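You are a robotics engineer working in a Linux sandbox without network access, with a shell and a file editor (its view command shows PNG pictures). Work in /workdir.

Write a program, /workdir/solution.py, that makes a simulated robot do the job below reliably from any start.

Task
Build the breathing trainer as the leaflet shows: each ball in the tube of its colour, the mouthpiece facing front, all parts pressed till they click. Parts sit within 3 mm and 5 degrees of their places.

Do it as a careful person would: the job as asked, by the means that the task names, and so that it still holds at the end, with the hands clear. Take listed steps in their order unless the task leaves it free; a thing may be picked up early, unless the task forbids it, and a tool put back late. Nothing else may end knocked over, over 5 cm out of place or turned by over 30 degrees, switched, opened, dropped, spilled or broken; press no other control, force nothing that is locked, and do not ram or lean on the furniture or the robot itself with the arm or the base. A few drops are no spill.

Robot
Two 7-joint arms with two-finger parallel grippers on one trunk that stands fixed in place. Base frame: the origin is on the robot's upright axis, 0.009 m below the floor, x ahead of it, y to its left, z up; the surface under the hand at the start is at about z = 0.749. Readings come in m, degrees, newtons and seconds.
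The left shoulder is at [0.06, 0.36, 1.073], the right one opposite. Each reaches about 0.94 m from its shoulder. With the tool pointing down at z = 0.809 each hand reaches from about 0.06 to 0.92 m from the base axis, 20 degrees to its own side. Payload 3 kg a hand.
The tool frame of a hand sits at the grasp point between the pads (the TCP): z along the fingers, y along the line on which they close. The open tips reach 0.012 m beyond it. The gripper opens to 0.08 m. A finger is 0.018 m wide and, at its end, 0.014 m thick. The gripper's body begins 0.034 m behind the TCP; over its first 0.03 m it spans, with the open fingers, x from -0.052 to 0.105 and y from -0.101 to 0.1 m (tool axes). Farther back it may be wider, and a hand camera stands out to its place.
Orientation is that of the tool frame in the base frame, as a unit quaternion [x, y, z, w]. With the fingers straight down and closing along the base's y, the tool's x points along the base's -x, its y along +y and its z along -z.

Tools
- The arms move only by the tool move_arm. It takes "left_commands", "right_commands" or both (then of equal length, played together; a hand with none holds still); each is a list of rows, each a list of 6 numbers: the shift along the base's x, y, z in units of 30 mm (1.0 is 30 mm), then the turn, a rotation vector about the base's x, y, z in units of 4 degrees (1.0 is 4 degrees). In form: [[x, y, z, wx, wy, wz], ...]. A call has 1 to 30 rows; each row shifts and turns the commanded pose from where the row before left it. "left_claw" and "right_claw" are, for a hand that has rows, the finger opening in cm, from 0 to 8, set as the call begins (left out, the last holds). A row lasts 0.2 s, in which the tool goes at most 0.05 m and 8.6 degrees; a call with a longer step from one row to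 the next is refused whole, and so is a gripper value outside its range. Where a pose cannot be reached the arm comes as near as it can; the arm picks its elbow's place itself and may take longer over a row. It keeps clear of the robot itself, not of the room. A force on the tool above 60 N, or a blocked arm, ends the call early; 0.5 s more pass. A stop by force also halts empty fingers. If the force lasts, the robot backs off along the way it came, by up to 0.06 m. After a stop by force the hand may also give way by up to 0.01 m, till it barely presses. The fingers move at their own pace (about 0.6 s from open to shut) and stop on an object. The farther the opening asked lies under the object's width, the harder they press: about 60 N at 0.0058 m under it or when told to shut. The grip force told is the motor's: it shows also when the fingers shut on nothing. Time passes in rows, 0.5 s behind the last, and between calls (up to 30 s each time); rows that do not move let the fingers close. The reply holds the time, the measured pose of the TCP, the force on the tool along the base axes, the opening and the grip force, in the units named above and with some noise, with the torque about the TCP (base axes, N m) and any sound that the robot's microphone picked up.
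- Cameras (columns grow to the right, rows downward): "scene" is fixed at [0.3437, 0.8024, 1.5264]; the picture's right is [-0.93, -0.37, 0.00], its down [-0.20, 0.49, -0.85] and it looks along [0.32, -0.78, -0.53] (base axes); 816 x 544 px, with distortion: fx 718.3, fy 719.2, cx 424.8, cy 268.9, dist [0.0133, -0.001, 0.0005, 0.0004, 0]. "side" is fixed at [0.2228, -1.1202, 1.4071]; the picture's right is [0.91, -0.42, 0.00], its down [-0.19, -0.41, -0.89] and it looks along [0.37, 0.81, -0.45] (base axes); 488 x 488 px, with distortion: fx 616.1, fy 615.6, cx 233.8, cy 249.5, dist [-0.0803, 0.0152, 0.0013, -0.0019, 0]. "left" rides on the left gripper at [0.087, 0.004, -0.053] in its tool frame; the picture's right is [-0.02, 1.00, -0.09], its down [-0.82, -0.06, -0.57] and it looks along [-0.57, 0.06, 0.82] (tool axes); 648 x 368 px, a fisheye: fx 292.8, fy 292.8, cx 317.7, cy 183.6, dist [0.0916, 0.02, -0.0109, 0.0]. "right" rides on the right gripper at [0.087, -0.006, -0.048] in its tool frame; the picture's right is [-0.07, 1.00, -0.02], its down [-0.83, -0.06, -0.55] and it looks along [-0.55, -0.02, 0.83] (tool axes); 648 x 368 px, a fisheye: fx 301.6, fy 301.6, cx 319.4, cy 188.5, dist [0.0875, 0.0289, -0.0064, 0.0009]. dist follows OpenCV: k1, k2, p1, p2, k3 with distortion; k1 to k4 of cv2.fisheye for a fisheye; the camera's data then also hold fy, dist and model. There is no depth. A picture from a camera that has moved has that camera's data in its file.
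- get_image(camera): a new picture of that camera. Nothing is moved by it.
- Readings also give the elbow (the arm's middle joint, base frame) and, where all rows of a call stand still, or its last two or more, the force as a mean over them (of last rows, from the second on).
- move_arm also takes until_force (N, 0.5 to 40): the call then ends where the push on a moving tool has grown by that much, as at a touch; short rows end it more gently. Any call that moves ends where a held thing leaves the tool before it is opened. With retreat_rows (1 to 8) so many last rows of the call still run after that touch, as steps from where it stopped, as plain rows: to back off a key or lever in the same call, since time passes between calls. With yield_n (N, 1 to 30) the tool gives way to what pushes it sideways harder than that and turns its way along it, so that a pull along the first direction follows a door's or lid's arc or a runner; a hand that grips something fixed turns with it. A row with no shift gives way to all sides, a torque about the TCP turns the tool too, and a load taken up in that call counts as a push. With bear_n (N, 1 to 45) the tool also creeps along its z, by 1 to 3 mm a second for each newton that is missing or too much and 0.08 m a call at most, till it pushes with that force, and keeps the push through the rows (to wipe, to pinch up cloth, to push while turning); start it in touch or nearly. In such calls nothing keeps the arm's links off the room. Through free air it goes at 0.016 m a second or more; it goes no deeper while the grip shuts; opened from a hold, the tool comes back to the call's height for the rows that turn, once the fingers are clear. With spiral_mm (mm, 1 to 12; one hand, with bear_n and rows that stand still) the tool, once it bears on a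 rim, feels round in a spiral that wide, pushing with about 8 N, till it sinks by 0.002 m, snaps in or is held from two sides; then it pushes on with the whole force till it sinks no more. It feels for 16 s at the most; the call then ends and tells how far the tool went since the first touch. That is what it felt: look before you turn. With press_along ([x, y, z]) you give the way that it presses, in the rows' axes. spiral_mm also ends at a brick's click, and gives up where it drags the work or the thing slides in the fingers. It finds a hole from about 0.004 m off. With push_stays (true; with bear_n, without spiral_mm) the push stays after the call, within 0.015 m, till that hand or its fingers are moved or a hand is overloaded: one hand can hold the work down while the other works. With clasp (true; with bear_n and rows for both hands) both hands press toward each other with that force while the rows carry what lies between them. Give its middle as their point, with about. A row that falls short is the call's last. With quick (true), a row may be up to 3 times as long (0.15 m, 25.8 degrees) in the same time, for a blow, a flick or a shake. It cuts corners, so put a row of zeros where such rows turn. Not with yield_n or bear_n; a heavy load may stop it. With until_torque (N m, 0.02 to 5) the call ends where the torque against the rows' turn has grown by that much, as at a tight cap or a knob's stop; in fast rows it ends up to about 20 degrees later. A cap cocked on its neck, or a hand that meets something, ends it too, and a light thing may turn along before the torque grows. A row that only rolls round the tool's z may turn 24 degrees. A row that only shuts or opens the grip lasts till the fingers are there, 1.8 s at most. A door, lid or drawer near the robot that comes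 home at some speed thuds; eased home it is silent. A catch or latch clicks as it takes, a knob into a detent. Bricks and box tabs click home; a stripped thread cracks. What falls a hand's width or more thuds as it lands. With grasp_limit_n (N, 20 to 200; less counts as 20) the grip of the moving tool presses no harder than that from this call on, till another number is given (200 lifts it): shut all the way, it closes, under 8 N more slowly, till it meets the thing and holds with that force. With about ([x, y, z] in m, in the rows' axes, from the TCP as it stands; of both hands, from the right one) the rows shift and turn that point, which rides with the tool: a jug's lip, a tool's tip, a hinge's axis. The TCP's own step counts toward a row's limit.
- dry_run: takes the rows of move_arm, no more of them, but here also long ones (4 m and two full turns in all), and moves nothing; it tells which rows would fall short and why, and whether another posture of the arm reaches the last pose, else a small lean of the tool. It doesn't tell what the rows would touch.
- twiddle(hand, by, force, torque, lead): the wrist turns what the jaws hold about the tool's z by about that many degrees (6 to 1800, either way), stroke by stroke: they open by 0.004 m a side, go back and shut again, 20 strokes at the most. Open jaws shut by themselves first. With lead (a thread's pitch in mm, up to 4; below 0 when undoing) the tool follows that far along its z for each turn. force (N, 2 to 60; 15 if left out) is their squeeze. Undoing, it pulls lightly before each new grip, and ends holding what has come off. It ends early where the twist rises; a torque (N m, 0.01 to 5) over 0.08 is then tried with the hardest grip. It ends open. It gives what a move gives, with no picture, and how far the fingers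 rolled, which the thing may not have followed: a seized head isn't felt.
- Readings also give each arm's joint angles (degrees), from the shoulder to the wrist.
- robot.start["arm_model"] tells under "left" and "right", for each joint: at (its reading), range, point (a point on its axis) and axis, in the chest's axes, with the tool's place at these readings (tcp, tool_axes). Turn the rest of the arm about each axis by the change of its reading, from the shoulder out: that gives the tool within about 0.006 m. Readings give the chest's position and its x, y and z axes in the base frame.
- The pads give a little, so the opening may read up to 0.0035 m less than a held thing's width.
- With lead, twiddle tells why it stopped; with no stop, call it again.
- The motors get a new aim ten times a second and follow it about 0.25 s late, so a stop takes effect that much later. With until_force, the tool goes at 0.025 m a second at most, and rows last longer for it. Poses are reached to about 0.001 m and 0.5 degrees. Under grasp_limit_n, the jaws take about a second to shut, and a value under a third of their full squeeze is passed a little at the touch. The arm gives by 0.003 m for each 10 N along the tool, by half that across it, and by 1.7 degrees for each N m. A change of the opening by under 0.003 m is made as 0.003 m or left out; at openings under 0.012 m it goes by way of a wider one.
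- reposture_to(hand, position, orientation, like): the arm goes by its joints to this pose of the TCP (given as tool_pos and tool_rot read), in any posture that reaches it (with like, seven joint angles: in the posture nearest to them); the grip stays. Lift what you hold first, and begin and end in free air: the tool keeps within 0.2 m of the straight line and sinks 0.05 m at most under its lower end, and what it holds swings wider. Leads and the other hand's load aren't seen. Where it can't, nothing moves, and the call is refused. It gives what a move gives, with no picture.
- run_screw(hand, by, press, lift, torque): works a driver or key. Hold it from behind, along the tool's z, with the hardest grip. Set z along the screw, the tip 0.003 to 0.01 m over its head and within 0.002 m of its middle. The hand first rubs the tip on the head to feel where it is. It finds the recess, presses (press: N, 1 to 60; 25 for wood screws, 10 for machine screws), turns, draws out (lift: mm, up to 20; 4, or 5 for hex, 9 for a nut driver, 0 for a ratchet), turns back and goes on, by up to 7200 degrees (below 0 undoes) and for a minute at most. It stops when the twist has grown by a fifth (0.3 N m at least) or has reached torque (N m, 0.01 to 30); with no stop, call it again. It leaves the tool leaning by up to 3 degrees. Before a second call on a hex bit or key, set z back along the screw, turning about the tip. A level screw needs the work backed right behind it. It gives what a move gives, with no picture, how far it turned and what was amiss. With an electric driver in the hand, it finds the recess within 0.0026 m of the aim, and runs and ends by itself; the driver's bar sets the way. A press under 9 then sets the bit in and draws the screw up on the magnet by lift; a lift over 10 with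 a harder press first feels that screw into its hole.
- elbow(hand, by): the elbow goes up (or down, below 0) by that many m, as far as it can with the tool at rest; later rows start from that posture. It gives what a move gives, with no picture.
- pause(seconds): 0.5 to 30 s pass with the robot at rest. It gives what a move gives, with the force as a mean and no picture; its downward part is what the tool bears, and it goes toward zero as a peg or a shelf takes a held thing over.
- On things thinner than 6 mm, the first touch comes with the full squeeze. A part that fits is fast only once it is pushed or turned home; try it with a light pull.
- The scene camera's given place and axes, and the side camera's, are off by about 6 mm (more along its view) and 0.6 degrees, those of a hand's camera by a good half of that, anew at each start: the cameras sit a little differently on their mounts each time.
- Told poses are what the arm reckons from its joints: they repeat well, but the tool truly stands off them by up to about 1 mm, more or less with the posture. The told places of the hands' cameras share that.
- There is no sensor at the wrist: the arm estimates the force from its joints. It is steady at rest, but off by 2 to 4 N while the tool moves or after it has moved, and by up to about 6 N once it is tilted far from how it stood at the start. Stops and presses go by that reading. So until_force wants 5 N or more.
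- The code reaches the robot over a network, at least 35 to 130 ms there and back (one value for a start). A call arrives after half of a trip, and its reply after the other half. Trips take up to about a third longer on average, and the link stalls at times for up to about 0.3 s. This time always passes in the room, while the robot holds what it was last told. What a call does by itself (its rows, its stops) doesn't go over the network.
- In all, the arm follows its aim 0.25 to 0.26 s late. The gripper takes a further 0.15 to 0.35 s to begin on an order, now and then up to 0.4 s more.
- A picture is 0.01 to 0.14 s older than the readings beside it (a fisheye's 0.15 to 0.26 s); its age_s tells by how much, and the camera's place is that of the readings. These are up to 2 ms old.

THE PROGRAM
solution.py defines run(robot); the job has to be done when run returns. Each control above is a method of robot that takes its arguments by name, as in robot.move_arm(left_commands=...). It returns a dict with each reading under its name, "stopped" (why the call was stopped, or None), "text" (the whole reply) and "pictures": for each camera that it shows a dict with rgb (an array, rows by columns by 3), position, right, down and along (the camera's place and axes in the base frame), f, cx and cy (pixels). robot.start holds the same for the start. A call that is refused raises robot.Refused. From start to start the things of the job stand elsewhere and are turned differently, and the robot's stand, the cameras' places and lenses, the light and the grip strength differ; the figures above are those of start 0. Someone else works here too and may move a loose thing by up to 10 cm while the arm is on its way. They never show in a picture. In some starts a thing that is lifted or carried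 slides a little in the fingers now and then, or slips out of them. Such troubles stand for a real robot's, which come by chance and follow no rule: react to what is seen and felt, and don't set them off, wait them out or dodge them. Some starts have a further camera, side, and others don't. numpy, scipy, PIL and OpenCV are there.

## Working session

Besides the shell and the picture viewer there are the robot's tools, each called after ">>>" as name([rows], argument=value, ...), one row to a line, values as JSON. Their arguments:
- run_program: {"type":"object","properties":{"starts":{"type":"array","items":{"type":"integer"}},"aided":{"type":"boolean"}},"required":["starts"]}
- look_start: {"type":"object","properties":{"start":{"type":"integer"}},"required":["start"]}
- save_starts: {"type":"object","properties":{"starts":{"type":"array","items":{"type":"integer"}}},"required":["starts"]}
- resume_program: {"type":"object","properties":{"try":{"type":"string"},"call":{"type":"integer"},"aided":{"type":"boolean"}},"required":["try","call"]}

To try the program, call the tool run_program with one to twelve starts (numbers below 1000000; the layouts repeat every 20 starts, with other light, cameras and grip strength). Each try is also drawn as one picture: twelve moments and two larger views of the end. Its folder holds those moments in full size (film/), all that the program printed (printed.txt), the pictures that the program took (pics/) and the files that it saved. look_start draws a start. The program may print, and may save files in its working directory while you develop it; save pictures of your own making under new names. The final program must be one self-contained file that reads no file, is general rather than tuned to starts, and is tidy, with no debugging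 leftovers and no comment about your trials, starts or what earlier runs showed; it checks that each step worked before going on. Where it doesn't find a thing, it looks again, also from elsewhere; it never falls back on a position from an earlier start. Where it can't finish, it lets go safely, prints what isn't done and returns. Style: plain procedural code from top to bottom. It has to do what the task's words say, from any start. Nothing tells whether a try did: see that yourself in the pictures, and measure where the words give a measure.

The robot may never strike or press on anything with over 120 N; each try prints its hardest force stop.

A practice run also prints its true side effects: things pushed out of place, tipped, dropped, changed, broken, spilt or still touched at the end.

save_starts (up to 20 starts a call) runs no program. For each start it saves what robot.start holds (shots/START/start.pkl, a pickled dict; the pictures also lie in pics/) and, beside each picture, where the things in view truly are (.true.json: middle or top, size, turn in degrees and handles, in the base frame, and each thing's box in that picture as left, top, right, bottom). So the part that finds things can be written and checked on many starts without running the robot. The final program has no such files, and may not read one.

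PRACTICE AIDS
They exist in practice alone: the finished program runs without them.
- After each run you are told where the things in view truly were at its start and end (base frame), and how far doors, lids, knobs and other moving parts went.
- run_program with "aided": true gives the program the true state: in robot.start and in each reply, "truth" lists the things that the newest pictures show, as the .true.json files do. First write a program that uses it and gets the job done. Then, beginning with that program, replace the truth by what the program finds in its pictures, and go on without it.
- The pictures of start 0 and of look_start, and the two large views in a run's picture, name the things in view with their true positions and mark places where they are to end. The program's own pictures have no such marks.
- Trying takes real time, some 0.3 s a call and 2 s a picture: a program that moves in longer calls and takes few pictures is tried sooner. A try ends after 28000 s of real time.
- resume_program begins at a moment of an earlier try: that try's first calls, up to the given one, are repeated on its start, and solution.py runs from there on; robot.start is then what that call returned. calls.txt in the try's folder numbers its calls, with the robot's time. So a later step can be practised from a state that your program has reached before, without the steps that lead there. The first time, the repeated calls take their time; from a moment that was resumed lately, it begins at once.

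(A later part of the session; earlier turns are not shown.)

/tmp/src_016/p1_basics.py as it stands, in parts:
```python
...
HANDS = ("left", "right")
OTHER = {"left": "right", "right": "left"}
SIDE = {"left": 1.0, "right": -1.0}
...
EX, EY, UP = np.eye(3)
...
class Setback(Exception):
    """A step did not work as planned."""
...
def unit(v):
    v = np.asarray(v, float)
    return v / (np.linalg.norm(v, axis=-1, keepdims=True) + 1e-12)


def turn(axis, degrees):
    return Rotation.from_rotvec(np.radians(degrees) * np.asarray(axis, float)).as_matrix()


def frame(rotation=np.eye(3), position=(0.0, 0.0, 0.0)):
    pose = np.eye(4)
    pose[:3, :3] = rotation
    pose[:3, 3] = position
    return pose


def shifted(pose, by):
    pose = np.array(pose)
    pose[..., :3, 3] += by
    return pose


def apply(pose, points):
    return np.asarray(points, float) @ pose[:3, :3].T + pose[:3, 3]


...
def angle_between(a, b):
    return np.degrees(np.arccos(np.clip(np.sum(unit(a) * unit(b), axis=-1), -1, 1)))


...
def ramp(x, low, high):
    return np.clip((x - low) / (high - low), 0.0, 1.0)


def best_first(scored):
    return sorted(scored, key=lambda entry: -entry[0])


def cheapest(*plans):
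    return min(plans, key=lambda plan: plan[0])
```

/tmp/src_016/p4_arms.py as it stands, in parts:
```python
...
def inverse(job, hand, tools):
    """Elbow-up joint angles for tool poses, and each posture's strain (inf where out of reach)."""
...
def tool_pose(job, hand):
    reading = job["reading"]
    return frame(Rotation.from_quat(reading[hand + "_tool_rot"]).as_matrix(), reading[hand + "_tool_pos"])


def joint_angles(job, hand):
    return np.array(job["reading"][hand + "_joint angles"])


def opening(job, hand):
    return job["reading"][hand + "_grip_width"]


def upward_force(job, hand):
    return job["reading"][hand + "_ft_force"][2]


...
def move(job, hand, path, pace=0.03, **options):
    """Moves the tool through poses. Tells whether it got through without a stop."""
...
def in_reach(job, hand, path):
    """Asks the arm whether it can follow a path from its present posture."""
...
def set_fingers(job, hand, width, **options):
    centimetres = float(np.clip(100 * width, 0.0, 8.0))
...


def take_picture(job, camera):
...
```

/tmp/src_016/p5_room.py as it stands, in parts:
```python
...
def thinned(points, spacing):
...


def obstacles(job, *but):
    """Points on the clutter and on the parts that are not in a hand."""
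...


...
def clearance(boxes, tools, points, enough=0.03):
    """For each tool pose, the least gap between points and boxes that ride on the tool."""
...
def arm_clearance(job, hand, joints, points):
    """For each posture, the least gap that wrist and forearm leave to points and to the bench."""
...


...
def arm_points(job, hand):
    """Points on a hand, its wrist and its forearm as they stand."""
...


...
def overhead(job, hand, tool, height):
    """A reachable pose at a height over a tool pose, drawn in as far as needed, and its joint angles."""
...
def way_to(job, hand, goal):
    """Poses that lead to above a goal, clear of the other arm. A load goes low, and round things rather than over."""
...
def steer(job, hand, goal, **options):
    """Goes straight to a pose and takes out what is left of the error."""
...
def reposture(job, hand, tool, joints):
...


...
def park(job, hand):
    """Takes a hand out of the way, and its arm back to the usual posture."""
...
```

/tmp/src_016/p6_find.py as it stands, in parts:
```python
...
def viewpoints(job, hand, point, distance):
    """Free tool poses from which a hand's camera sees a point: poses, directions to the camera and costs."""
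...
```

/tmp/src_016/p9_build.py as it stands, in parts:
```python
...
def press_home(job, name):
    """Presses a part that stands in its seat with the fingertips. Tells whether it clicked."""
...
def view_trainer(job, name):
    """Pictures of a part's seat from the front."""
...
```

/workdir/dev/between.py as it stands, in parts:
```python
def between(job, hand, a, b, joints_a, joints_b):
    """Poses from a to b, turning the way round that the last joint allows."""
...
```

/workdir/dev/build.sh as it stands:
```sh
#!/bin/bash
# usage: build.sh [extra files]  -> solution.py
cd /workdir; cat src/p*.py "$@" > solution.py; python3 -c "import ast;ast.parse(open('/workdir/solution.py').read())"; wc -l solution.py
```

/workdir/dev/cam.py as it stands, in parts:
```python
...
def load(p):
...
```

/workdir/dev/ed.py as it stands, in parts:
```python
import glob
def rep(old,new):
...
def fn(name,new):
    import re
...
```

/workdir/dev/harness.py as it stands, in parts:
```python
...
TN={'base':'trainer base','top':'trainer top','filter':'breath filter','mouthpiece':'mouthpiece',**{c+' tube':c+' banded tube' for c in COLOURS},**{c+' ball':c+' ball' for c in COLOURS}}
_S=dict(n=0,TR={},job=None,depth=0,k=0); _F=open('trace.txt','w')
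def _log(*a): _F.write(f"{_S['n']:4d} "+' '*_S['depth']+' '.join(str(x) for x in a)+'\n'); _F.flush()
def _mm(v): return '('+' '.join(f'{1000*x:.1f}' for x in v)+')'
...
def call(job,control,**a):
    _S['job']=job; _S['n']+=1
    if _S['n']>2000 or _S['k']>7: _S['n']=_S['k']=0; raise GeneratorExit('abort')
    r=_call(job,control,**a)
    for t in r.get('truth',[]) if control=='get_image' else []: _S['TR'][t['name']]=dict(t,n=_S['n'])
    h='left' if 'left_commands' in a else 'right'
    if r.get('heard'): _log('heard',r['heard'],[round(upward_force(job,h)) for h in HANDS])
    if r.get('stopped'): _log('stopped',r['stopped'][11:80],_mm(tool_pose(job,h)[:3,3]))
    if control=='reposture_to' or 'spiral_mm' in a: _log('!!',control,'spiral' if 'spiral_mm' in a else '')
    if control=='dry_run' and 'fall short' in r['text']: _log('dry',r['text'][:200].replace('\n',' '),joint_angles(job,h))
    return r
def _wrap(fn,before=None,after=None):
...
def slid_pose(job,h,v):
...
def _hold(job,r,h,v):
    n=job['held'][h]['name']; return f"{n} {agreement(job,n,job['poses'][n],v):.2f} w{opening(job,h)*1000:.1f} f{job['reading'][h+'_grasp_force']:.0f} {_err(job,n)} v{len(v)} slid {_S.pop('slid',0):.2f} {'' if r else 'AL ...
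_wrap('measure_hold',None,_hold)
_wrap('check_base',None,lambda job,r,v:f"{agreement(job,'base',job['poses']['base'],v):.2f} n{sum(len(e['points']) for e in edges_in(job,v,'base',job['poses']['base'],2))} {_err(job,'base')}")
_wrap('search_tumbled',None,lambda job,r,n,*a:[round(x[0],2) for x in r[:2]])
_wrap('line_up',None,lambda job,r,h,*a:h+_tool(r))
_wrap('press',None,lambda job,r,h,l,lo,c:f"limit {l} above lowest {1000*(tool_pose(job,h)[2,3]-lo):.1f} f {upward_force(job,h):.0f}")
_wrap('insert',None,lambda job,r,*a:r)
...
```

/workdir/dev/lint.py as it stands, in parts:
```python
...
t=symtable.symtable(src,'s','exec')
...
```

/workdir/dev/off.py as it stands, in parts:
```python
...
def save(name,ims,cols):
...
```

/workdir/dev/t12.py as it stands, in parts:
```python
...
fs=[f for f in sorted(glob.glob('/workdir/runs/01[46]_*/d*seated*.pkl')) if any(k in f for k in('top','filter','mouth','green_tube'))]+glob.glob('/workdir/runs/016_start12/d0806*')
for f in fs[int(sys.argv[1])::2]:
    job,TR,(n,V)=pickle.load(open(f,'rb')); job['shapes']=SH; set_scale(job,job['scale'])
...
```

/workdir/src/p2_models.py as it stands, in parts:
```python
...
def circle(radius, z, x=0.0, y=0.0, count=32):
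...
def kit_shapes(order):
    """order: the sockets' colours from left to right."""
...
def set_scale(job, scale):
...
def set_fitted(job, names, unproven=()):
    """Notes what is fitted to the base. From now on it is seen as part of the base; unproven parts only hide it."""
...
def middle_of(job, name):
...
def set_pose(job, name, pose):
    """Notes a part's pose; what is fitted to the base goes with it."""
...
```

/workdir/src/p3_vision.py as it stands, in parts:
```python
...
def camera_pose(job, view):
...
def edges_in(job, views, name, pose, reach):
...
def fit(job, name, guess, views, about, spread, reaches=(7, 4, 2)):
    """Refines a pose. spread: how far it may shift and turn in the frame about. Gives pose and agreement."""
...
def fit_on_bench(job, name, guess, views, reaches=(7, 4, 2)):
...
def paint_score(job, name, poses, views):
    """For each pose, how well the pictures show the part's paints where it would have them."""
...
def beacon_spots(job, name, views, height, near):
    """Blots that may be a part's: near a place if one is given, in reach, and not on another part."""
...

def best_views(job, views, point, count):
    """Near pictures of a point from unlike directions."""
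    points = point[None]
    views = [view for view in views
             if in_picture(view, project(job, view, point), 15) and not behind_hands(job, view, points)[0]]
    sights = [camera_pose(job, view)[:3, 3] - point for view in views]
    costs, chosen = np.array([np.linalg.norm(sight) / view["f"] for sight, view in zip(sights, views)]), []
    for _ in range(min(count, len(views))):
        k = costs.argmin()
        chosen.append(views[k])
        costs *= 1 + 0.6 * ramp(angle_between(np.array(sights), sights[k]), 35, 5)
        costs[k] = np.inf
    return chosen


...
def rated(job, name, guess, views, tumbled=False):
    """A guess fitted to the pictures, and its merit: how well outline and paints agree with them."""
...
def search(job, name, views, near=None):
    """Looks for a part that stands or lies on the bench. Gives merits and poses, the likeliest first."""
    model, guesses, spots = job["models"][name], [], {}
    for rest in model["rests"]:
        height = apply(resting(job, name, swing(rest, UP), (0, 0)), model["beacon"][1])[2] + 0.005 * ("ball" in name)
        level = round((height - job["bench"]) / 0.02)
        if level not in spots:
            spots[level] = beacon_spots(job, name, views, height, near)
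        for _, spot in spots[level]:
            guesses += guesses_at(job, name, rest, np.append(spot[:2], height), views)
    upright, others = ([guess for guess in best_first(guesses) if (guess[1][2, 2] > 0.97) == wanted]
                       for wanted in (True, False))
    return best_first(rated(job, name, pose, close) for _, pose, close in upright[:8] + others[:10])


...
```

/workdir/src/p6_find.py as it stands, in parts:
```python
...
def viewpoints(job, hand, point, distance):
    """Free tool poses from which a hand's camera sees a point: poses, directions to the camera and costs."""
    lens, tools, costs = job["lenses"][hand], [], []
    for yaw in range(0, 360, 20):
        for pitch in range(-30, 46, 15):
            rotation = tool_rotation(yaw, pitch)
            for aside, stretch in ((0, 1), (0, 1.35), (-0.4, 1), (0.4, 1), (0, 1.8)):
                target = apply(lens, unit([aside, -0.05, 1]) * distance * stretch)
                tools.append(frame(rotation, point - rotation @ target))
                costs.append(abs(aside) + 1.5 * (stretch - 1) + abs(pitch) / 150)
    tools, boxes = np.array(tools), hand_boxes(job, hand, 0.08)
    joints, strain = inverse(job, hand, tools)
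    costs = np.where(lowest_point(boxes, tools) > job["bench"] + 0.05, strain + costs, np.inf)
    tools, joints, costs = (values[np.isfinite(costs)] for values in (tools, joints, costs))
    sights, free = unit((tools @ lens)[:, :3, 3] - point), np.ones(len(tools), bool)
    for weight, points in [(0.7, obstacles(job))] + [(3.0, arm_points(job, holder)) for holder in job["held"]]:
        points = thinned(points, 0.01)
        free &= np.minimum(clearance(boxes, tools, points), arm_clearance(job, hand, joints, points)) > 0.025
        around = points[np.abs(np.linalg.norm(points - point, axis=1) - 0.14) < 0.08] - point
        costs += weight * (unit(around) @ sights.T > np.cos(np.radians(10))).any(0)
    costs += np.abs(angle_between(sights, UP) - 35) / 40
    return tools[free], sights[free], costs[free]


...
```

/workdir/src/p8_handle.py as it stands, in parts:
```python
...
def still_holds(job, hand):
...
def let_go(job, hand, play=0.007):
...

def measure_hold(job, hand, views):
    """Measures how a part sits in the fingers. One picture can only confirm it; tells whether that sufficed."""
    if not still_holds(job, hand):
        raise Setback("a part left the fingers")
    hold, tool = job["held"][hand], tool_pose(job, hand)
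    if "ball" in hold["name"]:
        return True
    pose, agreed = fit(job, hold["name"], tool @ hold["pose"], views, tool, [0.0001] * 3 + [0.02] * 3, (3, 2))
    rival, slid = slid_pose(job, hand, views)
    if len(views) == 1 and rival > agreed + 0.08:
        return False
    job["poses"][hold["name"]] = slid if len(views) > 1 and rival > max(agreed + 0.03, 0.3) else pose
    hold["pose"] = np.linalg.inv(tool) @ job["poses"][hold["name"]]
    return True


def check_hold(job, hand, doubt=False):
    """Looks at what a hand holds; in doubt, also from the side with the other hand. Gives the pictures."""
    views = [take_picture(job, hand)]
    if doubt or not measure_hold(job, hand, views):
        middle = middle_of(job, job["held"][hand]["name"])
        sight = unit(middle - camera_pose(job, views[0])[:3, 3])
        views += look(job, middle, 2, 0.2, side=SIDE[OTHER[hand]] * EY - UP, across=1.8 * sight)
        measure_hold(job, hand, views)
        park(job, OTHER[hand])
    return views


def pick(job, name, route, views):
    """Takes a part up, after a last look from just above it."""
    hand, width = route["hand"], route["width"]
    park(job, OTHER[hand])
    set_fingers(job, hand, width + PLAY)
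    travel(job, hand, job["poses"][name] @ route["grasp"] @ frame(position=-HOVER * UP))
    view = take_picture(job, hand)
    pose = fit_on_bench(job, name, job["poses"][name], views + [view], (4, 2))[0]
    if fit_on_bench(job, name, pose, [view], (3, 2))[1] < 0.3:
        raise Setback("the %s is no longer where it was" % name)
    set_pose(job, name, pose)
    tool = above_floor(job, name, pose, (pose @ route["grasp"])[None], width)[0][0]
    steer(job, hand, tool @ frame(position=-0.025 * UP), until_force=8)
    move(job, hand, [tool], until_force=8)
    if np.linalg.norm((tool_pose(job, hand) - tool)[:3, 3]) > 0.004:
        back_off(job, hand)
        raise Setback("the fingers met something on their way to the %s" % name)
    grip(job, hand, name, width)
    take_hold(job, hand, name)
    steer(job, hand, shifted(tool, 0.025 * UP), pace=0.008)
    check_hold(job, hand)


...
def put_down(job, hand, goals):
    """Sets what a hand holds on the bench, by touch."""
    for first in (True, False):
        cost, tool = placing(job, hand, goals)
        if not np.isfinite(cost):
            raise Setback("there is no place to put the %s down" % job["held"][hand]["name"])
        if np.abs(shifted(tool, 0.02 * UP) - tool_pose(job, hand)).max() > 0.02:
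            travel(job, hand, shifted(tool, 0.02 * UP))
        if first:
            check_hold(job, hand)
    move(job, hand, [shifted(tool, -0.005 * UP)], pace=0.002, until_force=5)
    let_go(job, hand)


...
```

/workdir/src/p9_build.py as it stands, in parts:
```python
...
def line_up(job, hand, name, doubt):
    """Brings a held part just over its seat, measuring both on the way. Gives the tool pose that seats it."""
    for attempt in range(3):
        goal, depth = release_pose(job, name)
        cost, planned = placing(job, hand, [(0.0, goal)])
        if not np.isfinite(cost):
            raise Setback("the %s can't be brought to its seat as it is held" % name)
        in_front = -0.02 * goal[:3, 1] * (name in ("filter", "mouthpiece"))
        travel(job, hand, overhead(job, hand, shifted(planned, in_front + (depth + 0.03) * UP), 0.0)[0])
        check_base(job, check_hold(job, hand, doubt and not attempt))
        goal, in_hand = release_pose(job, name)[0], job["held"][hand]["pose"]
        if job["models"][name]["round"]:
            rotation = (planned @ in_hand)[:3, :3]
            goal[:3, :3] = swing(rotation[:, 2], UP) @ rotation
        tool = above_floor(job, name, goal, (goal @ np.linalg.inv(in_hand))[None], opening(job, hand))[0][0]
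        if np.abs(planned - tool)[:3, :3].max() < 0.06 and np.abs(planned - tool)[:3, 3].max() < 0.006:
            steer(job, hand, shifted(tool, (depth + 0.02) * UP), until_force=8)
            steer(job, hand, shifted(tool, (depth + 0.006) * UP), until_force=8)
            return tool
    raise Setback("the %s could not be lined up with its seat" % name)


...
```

```bash
cd /workdir && cat > /tmp/e.py <<'EOF'
exec(open('/workdir/dev/ed.py').read())
rep('''def best_views(job''','''def base_spots(job, views, blots):
    """Places round blots where the base's paints fit best; what stands on the base shifts its blot."""
    steps, found = np.arange(-0.105, 0.106, 0.015), []
    shifts = np.array(list(product(steps, steps, [0.0])))
    for _, blot in blots:
        close, floor = best_views(job, views, blot, 3), np.append(blot[:2], job["bench"])
        scores = np.max([paint_score(job, "base", shifted([frame(turn(UP, yaw), floor)] * len(shifts), shifts), close)
                         for yaw in range(0, 360, 15)], 0)
        found += zip(scores, blot + shifts)
    return best_first(found)[:3]


def best_views(job''')
rep('''            spots[level] = beacon_spots(job, name, views, height, near)
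''','''            spots[level] = beacon_spots(job, name, views, height, near)
        if name == "base":
            spots[level] += base_spots(job, views, spots[level][:3])
''')
EOF
python3 /tmp/e.py; export OMP_NUM_THREADS=1 OPENBLAS_NUM_THREADS=1; (python3 dev/t12.py 0 & python3 dev/t12.py 1; wait) | sort | sed 's/track [0-9.]* //g'
```

```text
014:0/d0489_green_tube      | found 0.74 e  1 false 0.19 3s | found 0.74 e  1 false 0.14 3s
014:1/d0512_green_tube      | found 0.73 e  1 false 0.22 3s | found 0.75 e  1 false 0.21 3s
014:3/d0487_green_tube      | found 0.73 e  1 false 0.15 3s | found 0.73 e  1 false 0.20 3s
014:3/d0689_top             | found 0.69 e  1 false 0.16 4s | found 0.72 e  1 false 0.17 5s
014:4/d0531_green_tube      | found 0.75 e  1 false 0.17 3s | found 0.75 e  1 false 0.22 4s
014:4/d0737_top             | found 0.72 e  1 false 0.06 2s | found 0.73 e  1 false 0.22 4s
014:4/d0806_filter          | found 0.70 e  1 false 0.13 5s | found 0.69 e  1 false 0.13 6s
014:4/d0910_mouthpiece      | found 0.63 e  1 false 0.12 5s | found 0.64 e  1 false 0.09 7s
014:5/d0560_green_tube      | found 0.23 e 28 false 0.23 2s | found 0.24 e 20 false 0.24 2s
014:7/d0587_green_tube      | found 0.68 e  0 false 0.14 4s | found 0.68 e  0 false 0.13 4s
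014:8/d0840_green_tube      | found 0.76 e  1 false 0.22 3s | found 0.76 e  1 false 0.15 4s
014:9/d0586_green_tube      | found 0.72 e  1 false 0.29 3s | found 0.73 e  1 false 0.18 3s
016:10/d0511_green_tube     | found 0.68 e  1 false 0.19 3s | found 0.69 e  1 false 0.11 3s
016:10/d0720_top            | found 0.73 e  0 false 0.18 3s | found 0.76 e  1 false 0.20 4s
016:10/d0797_filter         | found 0.74 e  1 false 0.17 3s | found 0.71 e  1 false 0.13 4s
016:10/d0885_mouthpiece     | found 0.65 e  1 false 0.13 5s | found 0.63 e  1 false 0.10 6s
016:11/d0650_green_tube     | found 0.77 e  1 false 0.24 3s | found 0.78 e  1 false 0.14 3s
016:11/d0883_top            | found 0.76 e  2 false 0.19 3s | found 0.76 e  2 false 0.18 3s
016:11/d0948_filter         | found 0.74 e  1 false 0.13 4s | found 0.72 e  1 false 0.17 4s
016:11/d1070_mouthpiece     | found 0.71 e  2 false 0.11 5s | found 0.71 e  2 false 0.10 6s
016:12/d0415_green_tube     | found 0.73 e  1 false 0.19 3s | found 0.74 e  1 false 0.23 3s
016:12/d0613_top            | found 0.75 e  1 false 0.33 3s | found 0.74 e  1 false 0.18 3s
016:12/d0679_filter         | found 0.63 e  1 false 0.05 4s | found 0.65 e  1 false 0.09 4s
016:12/d0806_inspect_base   | found 0.06 e277 false 0.06 2s | found 0.05 e260 false 0.05 3s
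016:14/d0513_green_tube     | found 0.75 e  1 false 0.39 2s | found 0.76 e  1 false 0.24 2s
016:14/d0843_top            | found 0.75 e  1 false 0.21 3s | found 0.76 e  2 false 0.33 4s
016:14/d0935_filter         | found 0.72 e  1 false 0.08 4s | found 0.69 e  1 false 0.13 5s
016:14/d1030_mouthpiece     | found 0.69 e  2 false 0.12 6s | found 0.66 e  2 false 0.12 7s
016:15/d0897_green_tube     | found 0.70 e  1 false 0.23 2s | found 0.72 e  1 false 0.22 3s
016:15/d1095_top            | found 0.68 e  0 false 0.17 3s | found 0.70 e  0 false 0.16 4s
016:15/d1213_filter         | found 0.66 e  1 false 0.14 4s | found 0.64 e  1 false 0.13 5s
```

```bash
cd /workdir && cat > /tmp/e.py <<'EOF'
exec(open('/workdir/dev/ed.py').read())
fn('base_spots','''
def base_spots(job, views, places):
    """Spots round some places where the base's paints fit best; what stands on the base shifts its blot."""
    steps, found = np.arange(-0.105, 0.106, 0.015), []
    shifts = np.array(list(product(steps, steps, [0.0])))
    for place in places:
        close, floor = best_views(job, views, place, 3), np.append(place[:2], job["bench"])
        scores = np.max([paint_score(job, "base", shifted([frame(turn(UP, yaw), floor)] * len(shifts), shifts), close)
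                         for yaw in range(0, 360, 15)], 0)
        found += zip(scores, place + shifts)
    return best_first(found)[:3]
''')
rep('''base_spots(job, views, spots[level][:3])''','''base_spots(job, views, [spot for _, spot in spots[level][:2]] + [near] * (near is not None))''')
EOF
python3 /tmp/e.py; sed -i "s/^for f in fs/fs=[f for f in fs if len(sys.argv)<3 or any(k in f for k in sys.argv[2:])]\nfor f in fs/" dev/t12.py; export OMP_NUM_THREADS=1 OPENBLAS_NUM_THREADS=1; (python3 dev/t12.py 0 d0560 d0806 & python3 dev/t12.py 1 d0560 d0806; wait) | sort | sed 's/track [0-9.]* //g'
```

```text
014:4/d0806_filter          | found 0.70 e  1 false 0.13 5s | found 0.69 e  1 false 0.13 5s
014:5/d0560_green_tube      | found 0.73 e  2 false 0.23 3s | found 0.73 e  2 false 0.24 3s
016:12/d0806_inspect_base   | found 0.66 e  0 false 0.12 4s | found 0.62 e  0 false 0.05 5s
```

```bash
cd /workdir && cat > /tmp/e.py <<'EOF'
exec(open('/workdir/dev/ed.py').read())
rep('''    for weight, points in [(0.7, obstacles(job))] + [(3.0, arm_points(job, holder)) for holder in job["held"]]:
        points = thinned(points, 0.01)
        free &= np.minimum(clearance(boxes, tools, points), arm_clearance(job, hand, joints, points)) > 0.025
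''','''    for weight, points in [(0.7, obstacles(job))] + [(3.0, arm_points(job, holder)) for holder in job["held"]]:
        points = thinned(points, 0.01)
        gaps = np.minimum(clearance(boxes, tools, points, 0.045), arm_clearance(job, hand, joints, points))
        free &= gaps > 0.025
        costs += weight * ramp(gaps, 0.045, 0.0)
''')
fn('look','''
def look(job, point, count, distance=0.2, hands=HANDS, side=(0.0, 0.0, 0.0)):
    """Pictures of a point from unlike directions, best from one side, by the hand that gets the best ones."""
    tours = []
    for hand in hands:
        tools, sights, costs = viewpoints(job, hand, point, distance)
        costs, chosen = costs - sights @ side, []
        total = 2 * np.linalg.norm(tool_pose(job, hand)[:3, 3] - point)
        for _ in range(count if len(tools) else 0):
            chosen.append(costs.argmin())
            total += costs.min()
            costs = costs + 1.5 * ramp(angle_between(sights, sights[chosen[-1]]), 55, 0)
        if chosen:
            rolls = inverse(job, hand, tools[chosen])[0][:, 6]
            order = np.argsort(rolls * np.sign(rolls.mean() - joint_angles(job, hand)[6]))
            tours.append((total, hand, tools[chosen][order]))
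    if not tours:
        return []
    _, hand, tools = cheapest(*tours)
    park(job, OTHER[hand])
    views = []
    for tool in tools:
        travel(job, hand, tool)
        if opening(job, hand) < 0.07:
            set_fingers(job, hand, 0.08)
        views.append(take_picture(job, hand))
    return views


def peek(job, hand, point, across=(0.0, 0.0, 0.0)):
    """Up to two pictures of a point, best across a direction, past the other arm, which stays where it is."""
    tools, sights, costs = viewpoints(job, hand, point, 0.22)
    costs, views = costs - sights @ (SIDE[hand] * EY - UP) + 3 * (sights @ across) ** 2, []
    set_fingers(job, hand, 0.08)
    for _ in range(min(10, len(tools))):
        k = costs.argmin()
        costs += 1.5 * ramp(angle_between(sights, sights[k]), 55, 0)
        way = [tool_pose(job, hand)] + way_to(job, hand, tools[k])
        if in_reach(job, hand, way + [tools[k]]):
            follow(job, hand, way, tools[k])
            views.append(take_picture(job, hand))
            move(job, hand, way[::-1], 0.04)
        if len(views) == 2:
            break
    return views
''')
fn('travel','''
def follow(job, hand, way, goal):
    """Goes along a way, and from its end gently down to a goal."""
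    way = way + [shifted(goal, min(0.02, way[-1][2, 3] - goal[2, 3]) * UP)]
    if not move(job, hand, way, 0.022 if hand in job["held"] else 0.04):
        raise Setback("the %s hand was stopped on its way" % hand)
    steer(job, hand, goal, until_force=12)


def travel(job, hand, goal):
    """Takes a hand to a pose, past whatever stands between."""
    way = way_to(job, hand, goal)
    if not in_reach(job, hand, way + [goal]):
        move(job, hand, [overhead(job, hand, way[0], job["bench"] + 0.34)[0]])
        reposture(job, hand, *overhead(job, hand, goal, job["bench"] + 0.34))
        way = way[-1:]
    follow(job, hand, way, goal)
''')
fn('measure_hold','''
def measure_hold(job, hand, views):
    """Measures how a part sits in the fingers; one picture must be clear about a change. Tells of a likely slide."""
    if not still_holds(job, hand):
        raise Setback("a part left the fingers")
    hold, tool = job["held"][hand], tool_pose(job, hand)
    name, corners = hold["name"], job["models"][hold["name"]]["corners"]
    if "ball" in name:
        return False
    pose, agreed = fit(job, name, tool @ hold["pose"], views, tool, [0.0001] * 3 + [0.02] * 3, (3, 2))
    rival, slid = slid_pose(job, hand, views)
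    far = np.linalg.norm(apply(slid, corners) - apply(pose, corners), axis=1).max() > 0.004
    proven = rival > max(agreed + 0.03, 0.3) if len(views) > 1 else far and rival > agreed + 0.25
    job["poses"][name] = slid if proven else pose
    hold["pose"] = np.linalg.inv(tool) @ job["poses"][name]
    return far and rival > agreed + 0.1
''')
fn('check_hold','''
def check_hold(job, hand, doubt):
    """Looks at what a hand holds; in doubt, also from the side with the other hand. Gives the pictures."""
    views = [take_picture(job, hand)]
    if measure_hold(job, hand, views) or doubt:
        middle = middle_of(job, job["held"][hand]["name"])
        views += peek(job, OTHER[hand], middle, unit(middle - camera_pose(job, views[0])[:3, 3]))
        measure_hold(job, hand, views)
    return views
''')
rep('''pace=0.008)
    check_hold(job, hand)''','''pace=0.008)
    measure_hold(job, hand, [take_picture(job, hand)])''')
rep('''        if np.abs(shifted(tool, 0.02 * UP) - tool_pose(job, hand)).max() > 0.02:
            travel(job, hand, shifted(tool, 0.02 * UP))
        if first:
            check_hold(job, hand)
''','''        if first or np.abs(shifted(tool, 0.03 * UP) - tool_pose(job, hand)).max() > 0.025:
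            travel(job, hand, shifted(tool, 0.03 * UP))
        if first:
            measure_hold(job, hand, [take_picture(job, hand)])
''')
fn('nudge','''
def nudge(job, hand, steps):
    """Shifts the pose that the arm aims at, which lies beyond the tool while it presses."""
    rows = [(np.append(step, np.zeros(3)) / 0.03).tolist() for step in steps]
    if call(job, "move_arm", **{hand + "_commands": rows})["stopped"]:
        raise Setback("the %s hand was stopped as it pressed" % hand)
''')
fn('press','''
def press(job, hand, limit, lowest, clicks, circles=()):
    """Pushes down till a little past a new click, or to a force or a height; then eases off.

    Where the force is reached first, it stirs in circles of the given radii to work a part off a rim."""
    start, aimed, circles = tool_pose(job, hand)[2, 3], 0.0, list(circles)
    while tool_pose(job, hand)[2, 3] > lowest and aimed < 0.06:
        if upward_force(job, hand) < limit:
            step = np.clip((limit - upward_force(job, hand)) / 5000, 0.001, 0.003)
            aimed += step
            nudge(job, hand, [-step * UP])
        elif circles:
            ring = circle(circles.pop(0), 0.0, count=12)
            nudge(job, hand, np.diff([0 * UP, *ring, ring[0], 0 * UP], axis=0))
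        else:
            break
        if job["clicks"] > clicks:
            limit, clicks = min(limit, upward_force(job, hand) + 8), np.inf
    nudge(job, hand, [max(0.0, aimed - (start - tool_pose(job, hand)[2, 3]) - 0.0005) * UP / 6] * 6)
''')
fn('check_base','''
def check_base(job, hand, views):
    """Follows the base in pictures; where they don't show it well, the other hand looks."""
    pose, agreed = fit_on_bench(job, "base", job["poses"]["base"], views, (14, 8, 4, 2))
    if agreed < 0.45 or sum(len(edges["points"]) for edges in edges_in(job, views, "base", pose, 2)) < 120:
        aim = apply(job["poses"]["base"], 0.03 * UP)
        views = views + peek(job, OTHER[hand], aim)
        agreed, pose = best_first([rated(job, "base", pose, views)] + search(job, "base", views, aim))[0]
    if agreed < 0.42:
        raise Setback("the base is no longer where it was")
    set_pose(job, "base", pose)
''')
rep("check_base(job, check_hold(","check_base(job, hand, check_hold(")
rep("_wrap('check_base',None,lambda job,r,v:","_wrap('peek',None,lambda job,r,*a:len(r))\n_wrap('check_base',None,lambda job,r,h,v:")
rep("{'' if r else 'ALARM'}","{'ALARM' if r else ''}")
rep("lambda job,r,h,l,lo,c:f\"limit {l} ","lambda job,r,h,l,lo,c,*a:f\"limit {l:.0f} ")
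rep("    if r.get('heard'):","    if len(a.get(h+'_commands',[]))==14 and not any(x[2] for x in a[h+'_commands']): _log('stir',_mm(tool_pose(job,h)[:3,3]),round(upward_force(job,h)))\n    if r.get('heard'):")
EOF
python3 /tmp/e.py; python3 dev/lint.py
cat > dev/x_res.py <<'EOF'


def _resume(robot,f):
    job,TR,ex=pickle.load(open(f,'rb')); job['robot']=robot; job['shapes']=kit_shapes(job['order']); set_scale(job,job['scale']); _S['TR']=TR
    job['reading']=dict(job['reading'],**robot.start); set_fitted(job,job['fitted']); call(job,'pause',seconds=.5); return job
EOF
cat > /tmp/x.py <<'EOF'
def _state(job,h,n):
    call(job,'get_image',camera=h); t=_S['TR'][TN[n]]; b=_S['TR']['trainer base']; f=_S['TR']['breath filter']
    print(_mm(tool_pose(job,h)[:3,3]),np.round(job['reading'][h+'_ft_force'],0),f"w{opening(job,h)*1000:.1f}",t['centre'],t['tilt'],t['yaw'],'| filter',f['centre'],'base',b['yaw'],job['clicks'])
def run(robot):
    job=_resume(robot,'/workdir/runs/016_start12/d0708_hold_mouthpiece.pkl'); h='right'; n='mouthpiece'
    tool=tool_pose(job,h); tool[:3,3]=(.5649,-.0303,.8279); clicks=job['clicks']
    _n=nudge
    def nn(job,h,s): _n(job,h,s); print(len(s),end=' '); _state(job,h,n)
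    globals()['nudge']=nn
    _state(job,h,n); move(job,h,[tool],pace=.002,until_force=7); _state(job,h,n)
    press(job,h,9,tool[2,3]+.007,clicks,(.0015,.0025,.0035))
    press(job,h,20,tool[2,3]-.0035,clicks)
    let_go(job,h); _state(job,h,n); set_fitted(job,job['fitted'],[n]); view_trainer(job,n); print(press_home(job,n)); _state(job,h,n)
EOF
cat dev/harness.py dev/x_res.py /tmp/x.py > /tmp/xx.py; dev/build.sh /tmp/xx.py
```

```text
unused: ['set_fitted']
long lines []
2180 solution.py
```

>>> resume_program(try="016_start12", call=710, aided=true)

```text
start 12: the program ran to its end; ended at 1176 s after 96 calls; force stops 0; side effects: none; picture: runs/017_start12/film.png
truly, at the start (base frame, m): trainer base middle [0.854, 0.12, 0.795], turned 8.0 degrees; red ball middle [0.783, -0.326, 0.764], turned 22.0 degrees; yellow ball middle [0.818, -0.226, 0.761], turned -102.0 degrees; green ball middle [0.808, -0.272, 0.761], turned -102.0 degrees; red banded tube middle [0.721, 0.149, 0.755], turned 71.0 degrees; yellow banded tube middle [0.821, -0.106, 0.79], turned -65.0 degrees; green banded tube middle [0.695, -0.144, 0.755], turned -155.0 degrees; trainer top middle [0.603, 0.132, 0.75], turned 50.0 degrees; breath filter middle [0.692, -0.238, 0.764], turned 38.0 degrees; mouthpiece middle [0.631, -0.339, 0.765], turned -71.0 degrees; white dust cap middle [0.583, 0.25, 0.749], turned -80.0 degrees; blue eye cup middle [0.571, 0.344, 0.761], turned -78.0 degrees; blue dust cap middle [0.681, 0.273, 0.749], turned -128.0 degrees; grooved post middle [0.759, 0.35, 0.829], turned -111.0 degrees; white eye cup middle [0.651, 0.383, 0.761], turned -56.0 degrees; ball holder middle [0.808, -0.272, 0.748], turned -102.0 degrees
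truly, at the end (base frame, m): trainer base middle [0.613, -0.03, 0.795], turned -88.0 degrees; red ball middle [0.625, 0.011, 0.761], turned -2.0 degrees; yellow ball middle [0.625, -0.03, 0.761], turned -92.0 degrees; green ball middle [0.626, -0.069, 0.761], turned 26.0 degrees; red banded tube middle [0.624, 0.01, 0.8], turned 72.0 degrees; yellow banded tube middle [0.626, -0.029, 0.8], turned -123.0 degrees; green banded tube middle [0.627, -0.069, 0.8], turned -68.0 degrees; trainer top middle [0.635, -0.029, 0.849], turned -88.0 degrees; breath filter middle [0.579, -0.031, 0.786], turned -51.0 degrees; mouthpiece middle [0.568, -0.03, 0.824], turned -89.0 degrees; top sign middle [0.593, 0.549, 0.766], turned -60.0 degrees; white dust cap middle [0.583, 0.25, 0.749], turned -80.0 degrees; eye pad box middle [0.637, 0.708, 0.772], turned -97.0 degrees; blue dust cap middle [0.681, 0.273, 0.749], turned -128.0 degrees; ball holder middle [0.808, -0.272, 0.748], turned -102.0 degrees; eye pad box middle [0.613, 0.788, 0.772], turned -81.0 degrees
truly, parts that move: brown carton left bottom flap turns from 90 (shut) to 0 (open) degrees: 0 at the start, 0 to 0 on the way, 0 at the end; brown carton front bottom flap turns from 90 (shut) to 0 (open) degrees: 0 at the start, 0 to 0 on the way, 0 at the end
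586, -0.032, 0.786] base -89.0 5
1 (565.3 -29.8 830.9) [-5. -4. 18.] w25.2 [0.574, -0.03, 0.824] 11 -89.0 | filter [0.586, -0.031, 0.786] base -89.0 5
1 (565.3 -29.6 830.9) [-6. -4. 20.] w25.2 [0.574, -0.03, 0.824] 11 -89.0 | filter [0.586, -0.031, 0.786] base -89.0 5
1 (565.4 -29.6 830.8) [-6. -3. 21.] w25.2 [0.574, -0.03, 0.824] 11 -89.0 | filter [0.586, -0.031, 0.786] base -89.0 5
6 (565.5 -29.6 830.8) [-1.  0.  7.] w25.2 [0.574, -0.03, 0.825] 11 -89.0 | filter [0.586, -0.031, 0.786] base -89.0 5
(556.7 -29.4 880.6) [ 1. -1.  0.] w32.2 [0.574, -0.03, 0.825] 11 -89.0 | filter [0.586, -0.031, 0.786] base -89.0 5
1 (584.4 -31.5 848.8) [-1. -0.  5.] w0.0 [0.574, -0.03, 0.825] 11 -89.0 | filter [0.586, -0.031, 0.786] base -89.0 5
1 (585.0 -31.0 848.2) [-1. -1. 11.] w0.0 [0.574, -0.03, 0.824] 11 -89.0 | filter [0.586, -0.031, 0.786] base -89.0 5
1 (585.9 -30.8 847.6) [ 0. -2. 16.] w0.0 [0.574, -0.03, 0.824] 11 -89.0 | filter [0.586, -0.031, 0.786] base -89.0 5
1 (586.0 -30.6 847.5) [-1. -3. 21.] w0.0 [0.574, -0.03, 0.824] 11 -89.0 | filter [0.586, -0.031, 0.786] base -89.0 5
1 (586.4 -30.4 847.3) [-2. -3. 26.] w0.0 [0.574, -0.03, 0.824] 11 -89.0 | filter [0.586, -0.031, 0.786] base -89.0 5
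1 (588.1 -30.1 846.2) [ 2. -2. 29.] w0.0 [0.574, -0.03, 0.824] 11 -90.0 | filter [0.585, -0.031, 0.786] base -89.0 5
1 (588.2 -30.0 846.1) [ 0. -4. 34.] w0.0 [0.574, -0.03, 0.824] 11 -90.0 | filter [0.585, -0.031, 0.786] base -89.0 5
1 (588.3 -29.5 845.9) [-1. -4. 39.] w0.0 [0.574, -0.029, 0.824] 11 -90.0 | filter [0.586, -0.031, 0.786] base -89.0 5
1 (588.6 -29.5 845.8) [-3. -5. 45.] w0.0 [0.574, -0.029, 0.824] 11 -90.0 | filter [0.586, -0.031, 0.786] base -89.0 5
1 (588.6 -29.4 845.7) [-2. -5. 47.] w0.0 [0.574, -0.029, 0.824] 10 -90.0 | filter [0.586, -0.031, 0.786] base -89.0 5
1 (588.7 -29.3 845.7) [-3. -6. 49.] w0.0 [0.574, -0.029, 0.824] 10 -90.0 | filter [0.586, -0.031, 0.786] base -89.0 5
1 (588.8 -29.3 845.6) [-3. -6. 50.] w0.0 [0.574, -0.029, 0.824] 10 -90.0 | filter [0.586, -0.031, 0.786] base -89.0 5
1 (589.3 -29.0 845.5) [-3. -6. 52.] w0.0 [0.574, -0.029, 0.824] 10 -90.0 | filter [0.586, -0.031, 0.786] base -89.0 5
1 (589.8 -28.9 845.3) [-4. -7. 54.] w0.0 [0.575, -0.029, 0.824] 10 -90.0 | filter [0.586, -0.031, 0.786] base -89.0 5
6 (584.5 -30.4 846.1) [2. 1. 4.] w0.0 [0.569, -0.03, 0.824] 13 -90.0 | filter [0.583, -0.031, 0.787] base -89.0 5
False
(583.5 -31.8 884.0) [-0. -1.  0.] w0.0 [0.568, -0.03, 0.824] 9 -89.0 | filter [0.579, -0.031, 0.786] base -88.0 5
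```

```bash
cd /workdir && head -32 runs/017_start12/printed.txt | sed 's/| filter//' | cut -c1-110; ls runs/017_start12/pics | tail -50 | head -20 | tr '\n' ' '
```

```text
(565.2 -30.6 846.8) [-2. -1. -0.] w25.5 [0.572, -0.031, 0.837] 1 -90.0  [0.58, -0.03, 0.786] base -90.0 5
(565.1 -29.6 838.7) [-0. -1.  2.] w25.5 [0.572, -0.03, 0.829] 1 -90.0  [0.58, -0.03, 0.786] base -90.0 5
1 (565.0 -29.8 838.5) [-1.  0.  3.] w25.5 [0.572, -0.03, 0.829] 1 -90.0  [0.58, -0.03, 0.786] base -90.0 5
1 (564.8 -30.0 837.8) [-2.  0.  5.] w25.5 [0.572, -0.03, 0.829] 1 -90.0  [0.58, -0.03, 0.786] base -90.0 5
1 (564.8 -30.0 837.4) [-2.  0.  7.] w25.5 [0.572, -0.03, 0.828] 1 -90.0  [0.58, -0.03, 0.786] base -90.0 5
1 (564.8 -30.0 837.4) [-2. -0.  7.] w25.5 [0.572, -0.03, 0.828] 1 -90.0  [0.58, -0.03, 0.786] base -90.0 5
1 (564.7 -29.9 837.1) [-4.  0. 10.] w25.5 [0.572, -0.03, 0.828] 1 -90.0  [0.58, -0.03, 0.786] base -90.0 5
14 (564.7 -29.7 836.6) [-3. -2. 10.] w25.5 [0.572, -0.03, 0.827] 2 -90.0  [0.58, -0.03, 0.786] base -90.0 5
14 (566.2 -29.4 836.0) [0. 0. 8.] w25.5 [0.574, -0.03, 0.827] 3 -89.0  [0.582, -0.03, 0.786] base -90.0 5
1 (566.0 -29.4 835.9) [-0.  0.  9.] w25.5 [0.573, -0.03, 0.827] 3 -89.0  [0.582, -0.03, 0.786] base -90.0 5
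14 (566.8 -30.8 834.5) [ 1. -2.  5.] w25.2 [0.575, -0.031, 0.827] 7 -89.0  [0.586, -0.032, 0.786] base -89.0 5
6 (566.1 -30.7 834.6) [ 2. -0.  4.] w25.2 [0.575, -0.031, 0.827] 7 -89.0  [0.585, -0.032, 0.786] base -89.0 5
1 (566.0 -30.5 834.1) [-1. -1. 11.] w25.2 [0.575, -0.031, 0.827] 8 -89.0  [0.585, -0.032, 0.786] base -89.0 5
1 (565.8 -30.4 833.1) [-2. -1. 11.] w25.2 [0.574, -0.031, 0.826] 9 -89.0  [0.585, -0.032, 0.786] base -89.0 5
1 (565.3 -30.4 832.4) [-7. -3. 15.] w25.2 [0.574, -0.031, 0.826] 10 -89.0  [0.585, -0.032, 0.786] base -89.0 5
1 (565.2 -30.3 832.2) [-6. -3. 16.] w25.2 [0.574, -0.031, 0.826] 10 -89.0  [0.585, -0.032, 0.786] base -89.0 5
1 (565.2 -29.9 831.0) [-4. -2. 15.] w25.2 [0.574, -0.03, 0.825] 11 -89.0  [0.586, -0.032, 0.786] base -89.0 5
1 (565.3 -29.8 830.9) [-5. -4. 18.] w25.2 [0.574, -0.03, 0.824] 11 -89.0  [0.586, -0.031, 0.786] base -89.0 5
1 (565.3 -29.6 830.9) [-6. -4. 20.] w25.2 [0.574, -0.03, 0.824] 11 -89.0  [0.586, -0.031, 0.786] base -89.0 5
1 (565.4 -29.6 830.8) [-6. -3. 21.] w25.2 [0.574, -0.03, 0.824] 11 -89.0  [0.586, -0.031, 0.786] base -89.0 5
6 (565.5 -29.6 830.8) [-1.  0.  7.] w25.2 [0.574, -0.03, 0.825] 11 -89.0  [0.586, -0.031, 0.786] base -89.0 5
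(556.7 -29.4 880.6) [ 1. -1.  0.] w32.2 [0.574, -0.03, 0.825] 11 -89.0  [0.586, -0.031, 0.786] base -89.0 5
1 (584.4 -31.5 848.8) [-1. -0.  5.] w0.0 [0.574, -0.03, 0.825] 11 -89.0  [0.586, -0.031, 0.786] base -89.0 5
1 (585.0 -31.0 848.2) [-1. -1. 11.] w0.0 [0.574, -0.03, 0.824] 11 -89.0  [0.586, -0.031, 0.786] base -89.0 5
1 (585.9 -30.8 847.6) [ 0. -2. 16.] w0.0 [0.574, -0.03, 0.824] 11 -89.0  [0.586, -0.031, 0.786] base -89.0 5
1 (586.0 -30.6 847.5) [-1. -3. 21.] w0.0 [0.574, -0.03, 0.824] 11 -89.0  [0.586, -0.031, 0.786] base -89.0 5
1 (586.4 -30.4 847.3) [-2. -3. 26.] w0.0 [0.574, -0.03, 0.824] 11 -89.0  [0.586, -0.031, 0.786] base -89.0 5
1 (588.1 -30.1 846.2) [ 2. -2. 29.] w0.0 [0.574, -0.03, 0.824] 11 -90.0  [0.585, -0.031, 0.786] base -89.0 5
1 (588.2 -30.0 846.1) [ 0. -4. 34.] w0.0 [0.574, -0.03, 0.824] 11 -90.0  [0.585, -0.031, 0.786] base -89.0 5
1 (588.3 -29.5 845.9) [-1. -4. 39.] w0.0 [0.574, -0.029, 0.824] 11 -90.0  [0.586, -0.031, 0.786] base -89.0 5
1 (588.6 -29.5 845.8) [-3. -5. 45.] w0.0 [0.574, -0.029, 0.824] 11 -90.0  [0.586, -0.031, 0.786] base -89.0 5
1 (588.6 -29.4 845.7) [-2. -5. 47.] w0.0 [0.574, -0.029, 0.824] 10 -90.0  [0.586, -0.031, 0.786] base -89.0 5
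799_right.json 799_right.png 801_right.json 801_right.png 803_right.json 803_right.png 805_right.json 805_right.png 807_right.json 807_right.png 809_right.json 809_right.png 814_right.json 814_right.png 820_right.json 820_right.png 825_right.json 825_right.png 832_right.json 832_right.png 
```

```bash
cd /workdir && cat > /tmp/x.py <<'EOF'
def _state(job,h,n):
    call(job,'get_image',camera=h); t=_S['TR'][TN[n]]; b=_S['TR']['trainer base']; f=_S['TR']['breath filter']
    _log(_mm(tool_pose(job,h)[:3,3]),np.round(job['reading'][h+'_ft_force'],0),f"w{opening(job,h)*1000:.1f}",t['centre'],t['tilt'],t['yaw'],f['centre'],b['yaw'],job['clicks'])
def run(robot):
    job=_resume(robot,'/workdir/runs/016_start12/d0708_hold_mouthpiece.pkl'); h='right'; n='mouthpiece'
    nudge(job,h,[-.002*UP]*3); _state(job,h,n); at=np.zeros(3); out=[]
    for i,y in enumerate(np.arange(-1.5,1.6,.5)):
        for x in np.arange(-2,1.6,.5)[::(-1)**i]:
            to=np.array([x,y,0])/1000; nudge(job,h,[to-at]+[-.00125*UP]*4); at=to
            out.append([x,y,*(1000*tool_pose(job,h)[:3,3]),*job['reading'][h+'_ft_force']]); nudge(job,h,[.0025*UP]*2)
        _state(job,h,n)
    np.save('scan.npy',out)
EOF
cat dev/harness.py dev/x_res.py /tmp/x.py > /tmp/xx.py; dev/build.sh /tmp/xx.py
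```

```text
2179 solution.py
```

>>> resume_program(try="016_start12", call=710, aided=true)

```text
start 12: the program ran to its end; ended at 1244 s after 122 calls; force stops 0; side effects: bt mouthpiece is still touched; picture: runs/018_start12/film.png
truly, at the start (base frame, m): trainer base middle [0.854, 0.12, 0.795], turned 8.0 degrees; red ball middle [0.783, -0.326, 0.764], turned 22.0 degrees; yellow ball middle [0.818, -0.226, 0.761], turned -102.0 degrees; green ball middle [0.808, -0.272, 0.761], turned -102.0 degrees; red banded tube middle [0.721, 0.149, 0.755], turned 71.0 degrees; yellow banded tube middle [0.821, -0.106, 0.79], turned -65.0 degrees; green banded tube middle [0.695, -0.144, 0.755], turned -155.0 degrees; trainer top middle [0.603, 0.132, 0.75], turned 50.0 degrees; breath filter middle [0.692, -0.238, 0.764], turned 38.0 degrees; mouthpiece middle [0.631, -0.339, 0.765], turned -71.0 degrees; white dust cap middle [0.583, 0.25, 0.749], turned -80.0 degrees; blue eye cup middle [0.571, 0.344, 0.761], turned -78.0 degrees; blue dust cap middle [0.681, 0.273, 0.749], turned -128.0 degrees; grooved post middle [0.759, 0.35, 0.829], turned -111.0 degrees; white eye cup middle [0.651, 0.383, 0.761], turned -56.0 degrees; ball holder middle [0.808, -0.272, 0.748], turned -102.0 degrees
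truly, at the end (base frame, m): trainer base middle [0.621, -0.03, 0.795], turned -88.0 degrees; red ball middle [0.632, 0.01, 0.761], turned -2.0 degrees; yellow ball middle [0.634, -0.03, 0.761], turned -98.0 degrees; green ball middle [0.635, -0.069, 0.761], turned 21.0 degrees; red banded tube middle [0.632, 0.01, 0.8], turned 72.0 degrees; yellow banded tube middle [0.634, -0.03, 0.8], turned -123.0 degrees; green banded tube middle [0.635, -0.069, 0.8], turned -68.0 degrees; trainer top middle [0.643, -0.029, 0.849], turned -88.0 degrees; breath filter middle [0.587, -0.031, 0.786], turned -51.0 degrees; mouthpiece middle [0.575, -0.029, 0.826], turned -87.0 degrees; white dust cap middle [0.583, 0.25, 0.749], turned -80.0 degrees; top sign middle [0.593, 0.549, 0.766], turned -60.0 degrees; eye pad box middle [0.637, 0.708, 0.772], turned -97.0 degrees; blue dust cap middle [0.681, 0.273, 0.749], turned -128.0 degrees; ball holder middle [0.808, -0.272, 0.748], turned -102.0 degrees; eye pad box middle [0.613, 0.788, 0.772], turned -81.0 degrees
```

```bash
cd /workdir && cat runs/018_start12/trace.txt; python3 -c "
import numpy as np
a=np.load('runs/018_start12/scan.npy'); np.set_printoptions(precision=1,suppress=True,linewidth=150)
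a=a[np.lexsort((a[:,0],a[:,1]))].reshape(7,8,-1)
print(a[...,4]-827.9); print(a[...,7]); print(a[3,:,2],a[:,4,3]); print(a[...,5])"
```

```text
   3 (564.9 -30.4 841.2) [-2.  0.  0.] w25.5 [0.572, -0.031, 0.832] 1 -90.0 [0.58, -0.03, 0.786] -90.0 5
  20 (565.9 -31.7 839.2) [-1. -1. -1.] w25.5 [0.573, -0.032, 0.83] 3 -89.0 [0.58, -0.033, 0.786] -87.0 5
  37 (563.3 -31.0 838.2) [-0. -1.  0.] w25.2 [0.57, -0.032, 0.829] 3 -89.0 [0.579, -0.033, 0.786] -88.0 5
  54 (565.7 -31.0 837.2) [-0.  0.  3.] w25.2 [0.573, -0.032, 0.829] 4 -89.0 [0.582, -0.033, 0.786] -88.0 5
  71 (562.9 -30.1 835.4) [-1. -1.  2.] w25.2 [0.571, -0.031, 0.828] 7 -88.0 [0.581, -0.032, 0.786] -88.0 5
  88 (565.9 -29.4 833.6) [-4. -1.  4.] w24.9 [0.574, -0.03, 0.826] 8 -88.0 [0.584, -0.032, 0.786] -88.0 5
 105 (563.3 -29.4 832.3) [-0. -1.  2.] w24.9 [0.572, -0.03, 0.827] 13 -88.0 [0.584, -0.032, 0.786] -88.0 5
 122 (566.1 -28.3 831.3) [-5. -2.  4.] w24.6 [0.575, -0.029, 0.826] 14 -87.0 [0.587, -0.031, 0.786] -88.0 5
[[11.1  9.9 11.3 11.6 12.  12.  11.7 11.5]
 [ 8.7  8.8  9.1  9.2  9.2  9.5 11.4 11.4]
 [ 8.8  8.7  8.5  8.4  8.4  8.4  8.2  8. ]
 [ 6.4  6.6  7.1  7.3  7.5  8.2  8.3  8. ]
 [ 6.6  6.5  6.1  6.3  6.3  5.7  5.7  5.6]
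 [ 3.4  4.1  4.1  4.5  5.1  5.4  5.5  5.6]
 [ 3.5  3.3  3.3  3.2  3.3  3.3  3.2  3.3]]
[[ 4.8  3.6  8.5  6.6  8.1  7.9  7.8  9.9]
 [ 7.6  6.5  6.2  6.6  7.4  6.6  9.6  9.6]
 [ 7.3  7.5  9.2  8.7  8.1  9.2 10.3  9.8]
 [ 9.7  8.9 10.2  9.5  9.7 10.4  9.5 11.3]
 [11.7 10.6 12.9 11.9 12.  13.5 12.9 13.8]
 [ 9.6 10.8 12.5 10.2 13.2 13.2 12.1 13.7]
 [10.2 10.6 13.9 13.3 12.9 12.9 12.7 11.6]]
[563.3 563.8 564.3 565.1 565.4 565.9 565.8 565.8] [-31.4 -31.2 -30.5 -30.2 -29.6 -29.1 -28.6]
[[-0.2 -2.7 -5.9 -3.3 -4.9 -2.9 -5.2 -4.7]
 [ 0.3 -2.8 -1.2 -0.9 -0.9 -1.9 -4.5 -4.5]
 [-1.5 -4.  -3.6 -4.8 -4.1 -2.9 -5.4 -4. ]
 [-1.3 -0.1 -1.  -0.8 -1.  -5.  -4.8 -5.2]
 [-3.6 -3.1 -5.6 -6.6 -7.  -7.5 -7.4 -7.7]
 [-2.3 -4.2 -5.6 -3.5 -4.6 -5.6 -5.9 -7.8]
 [-3.4 -4.2 -7.6 -7.7 -8.2 -8.2 -8.1 -7.2]]
```

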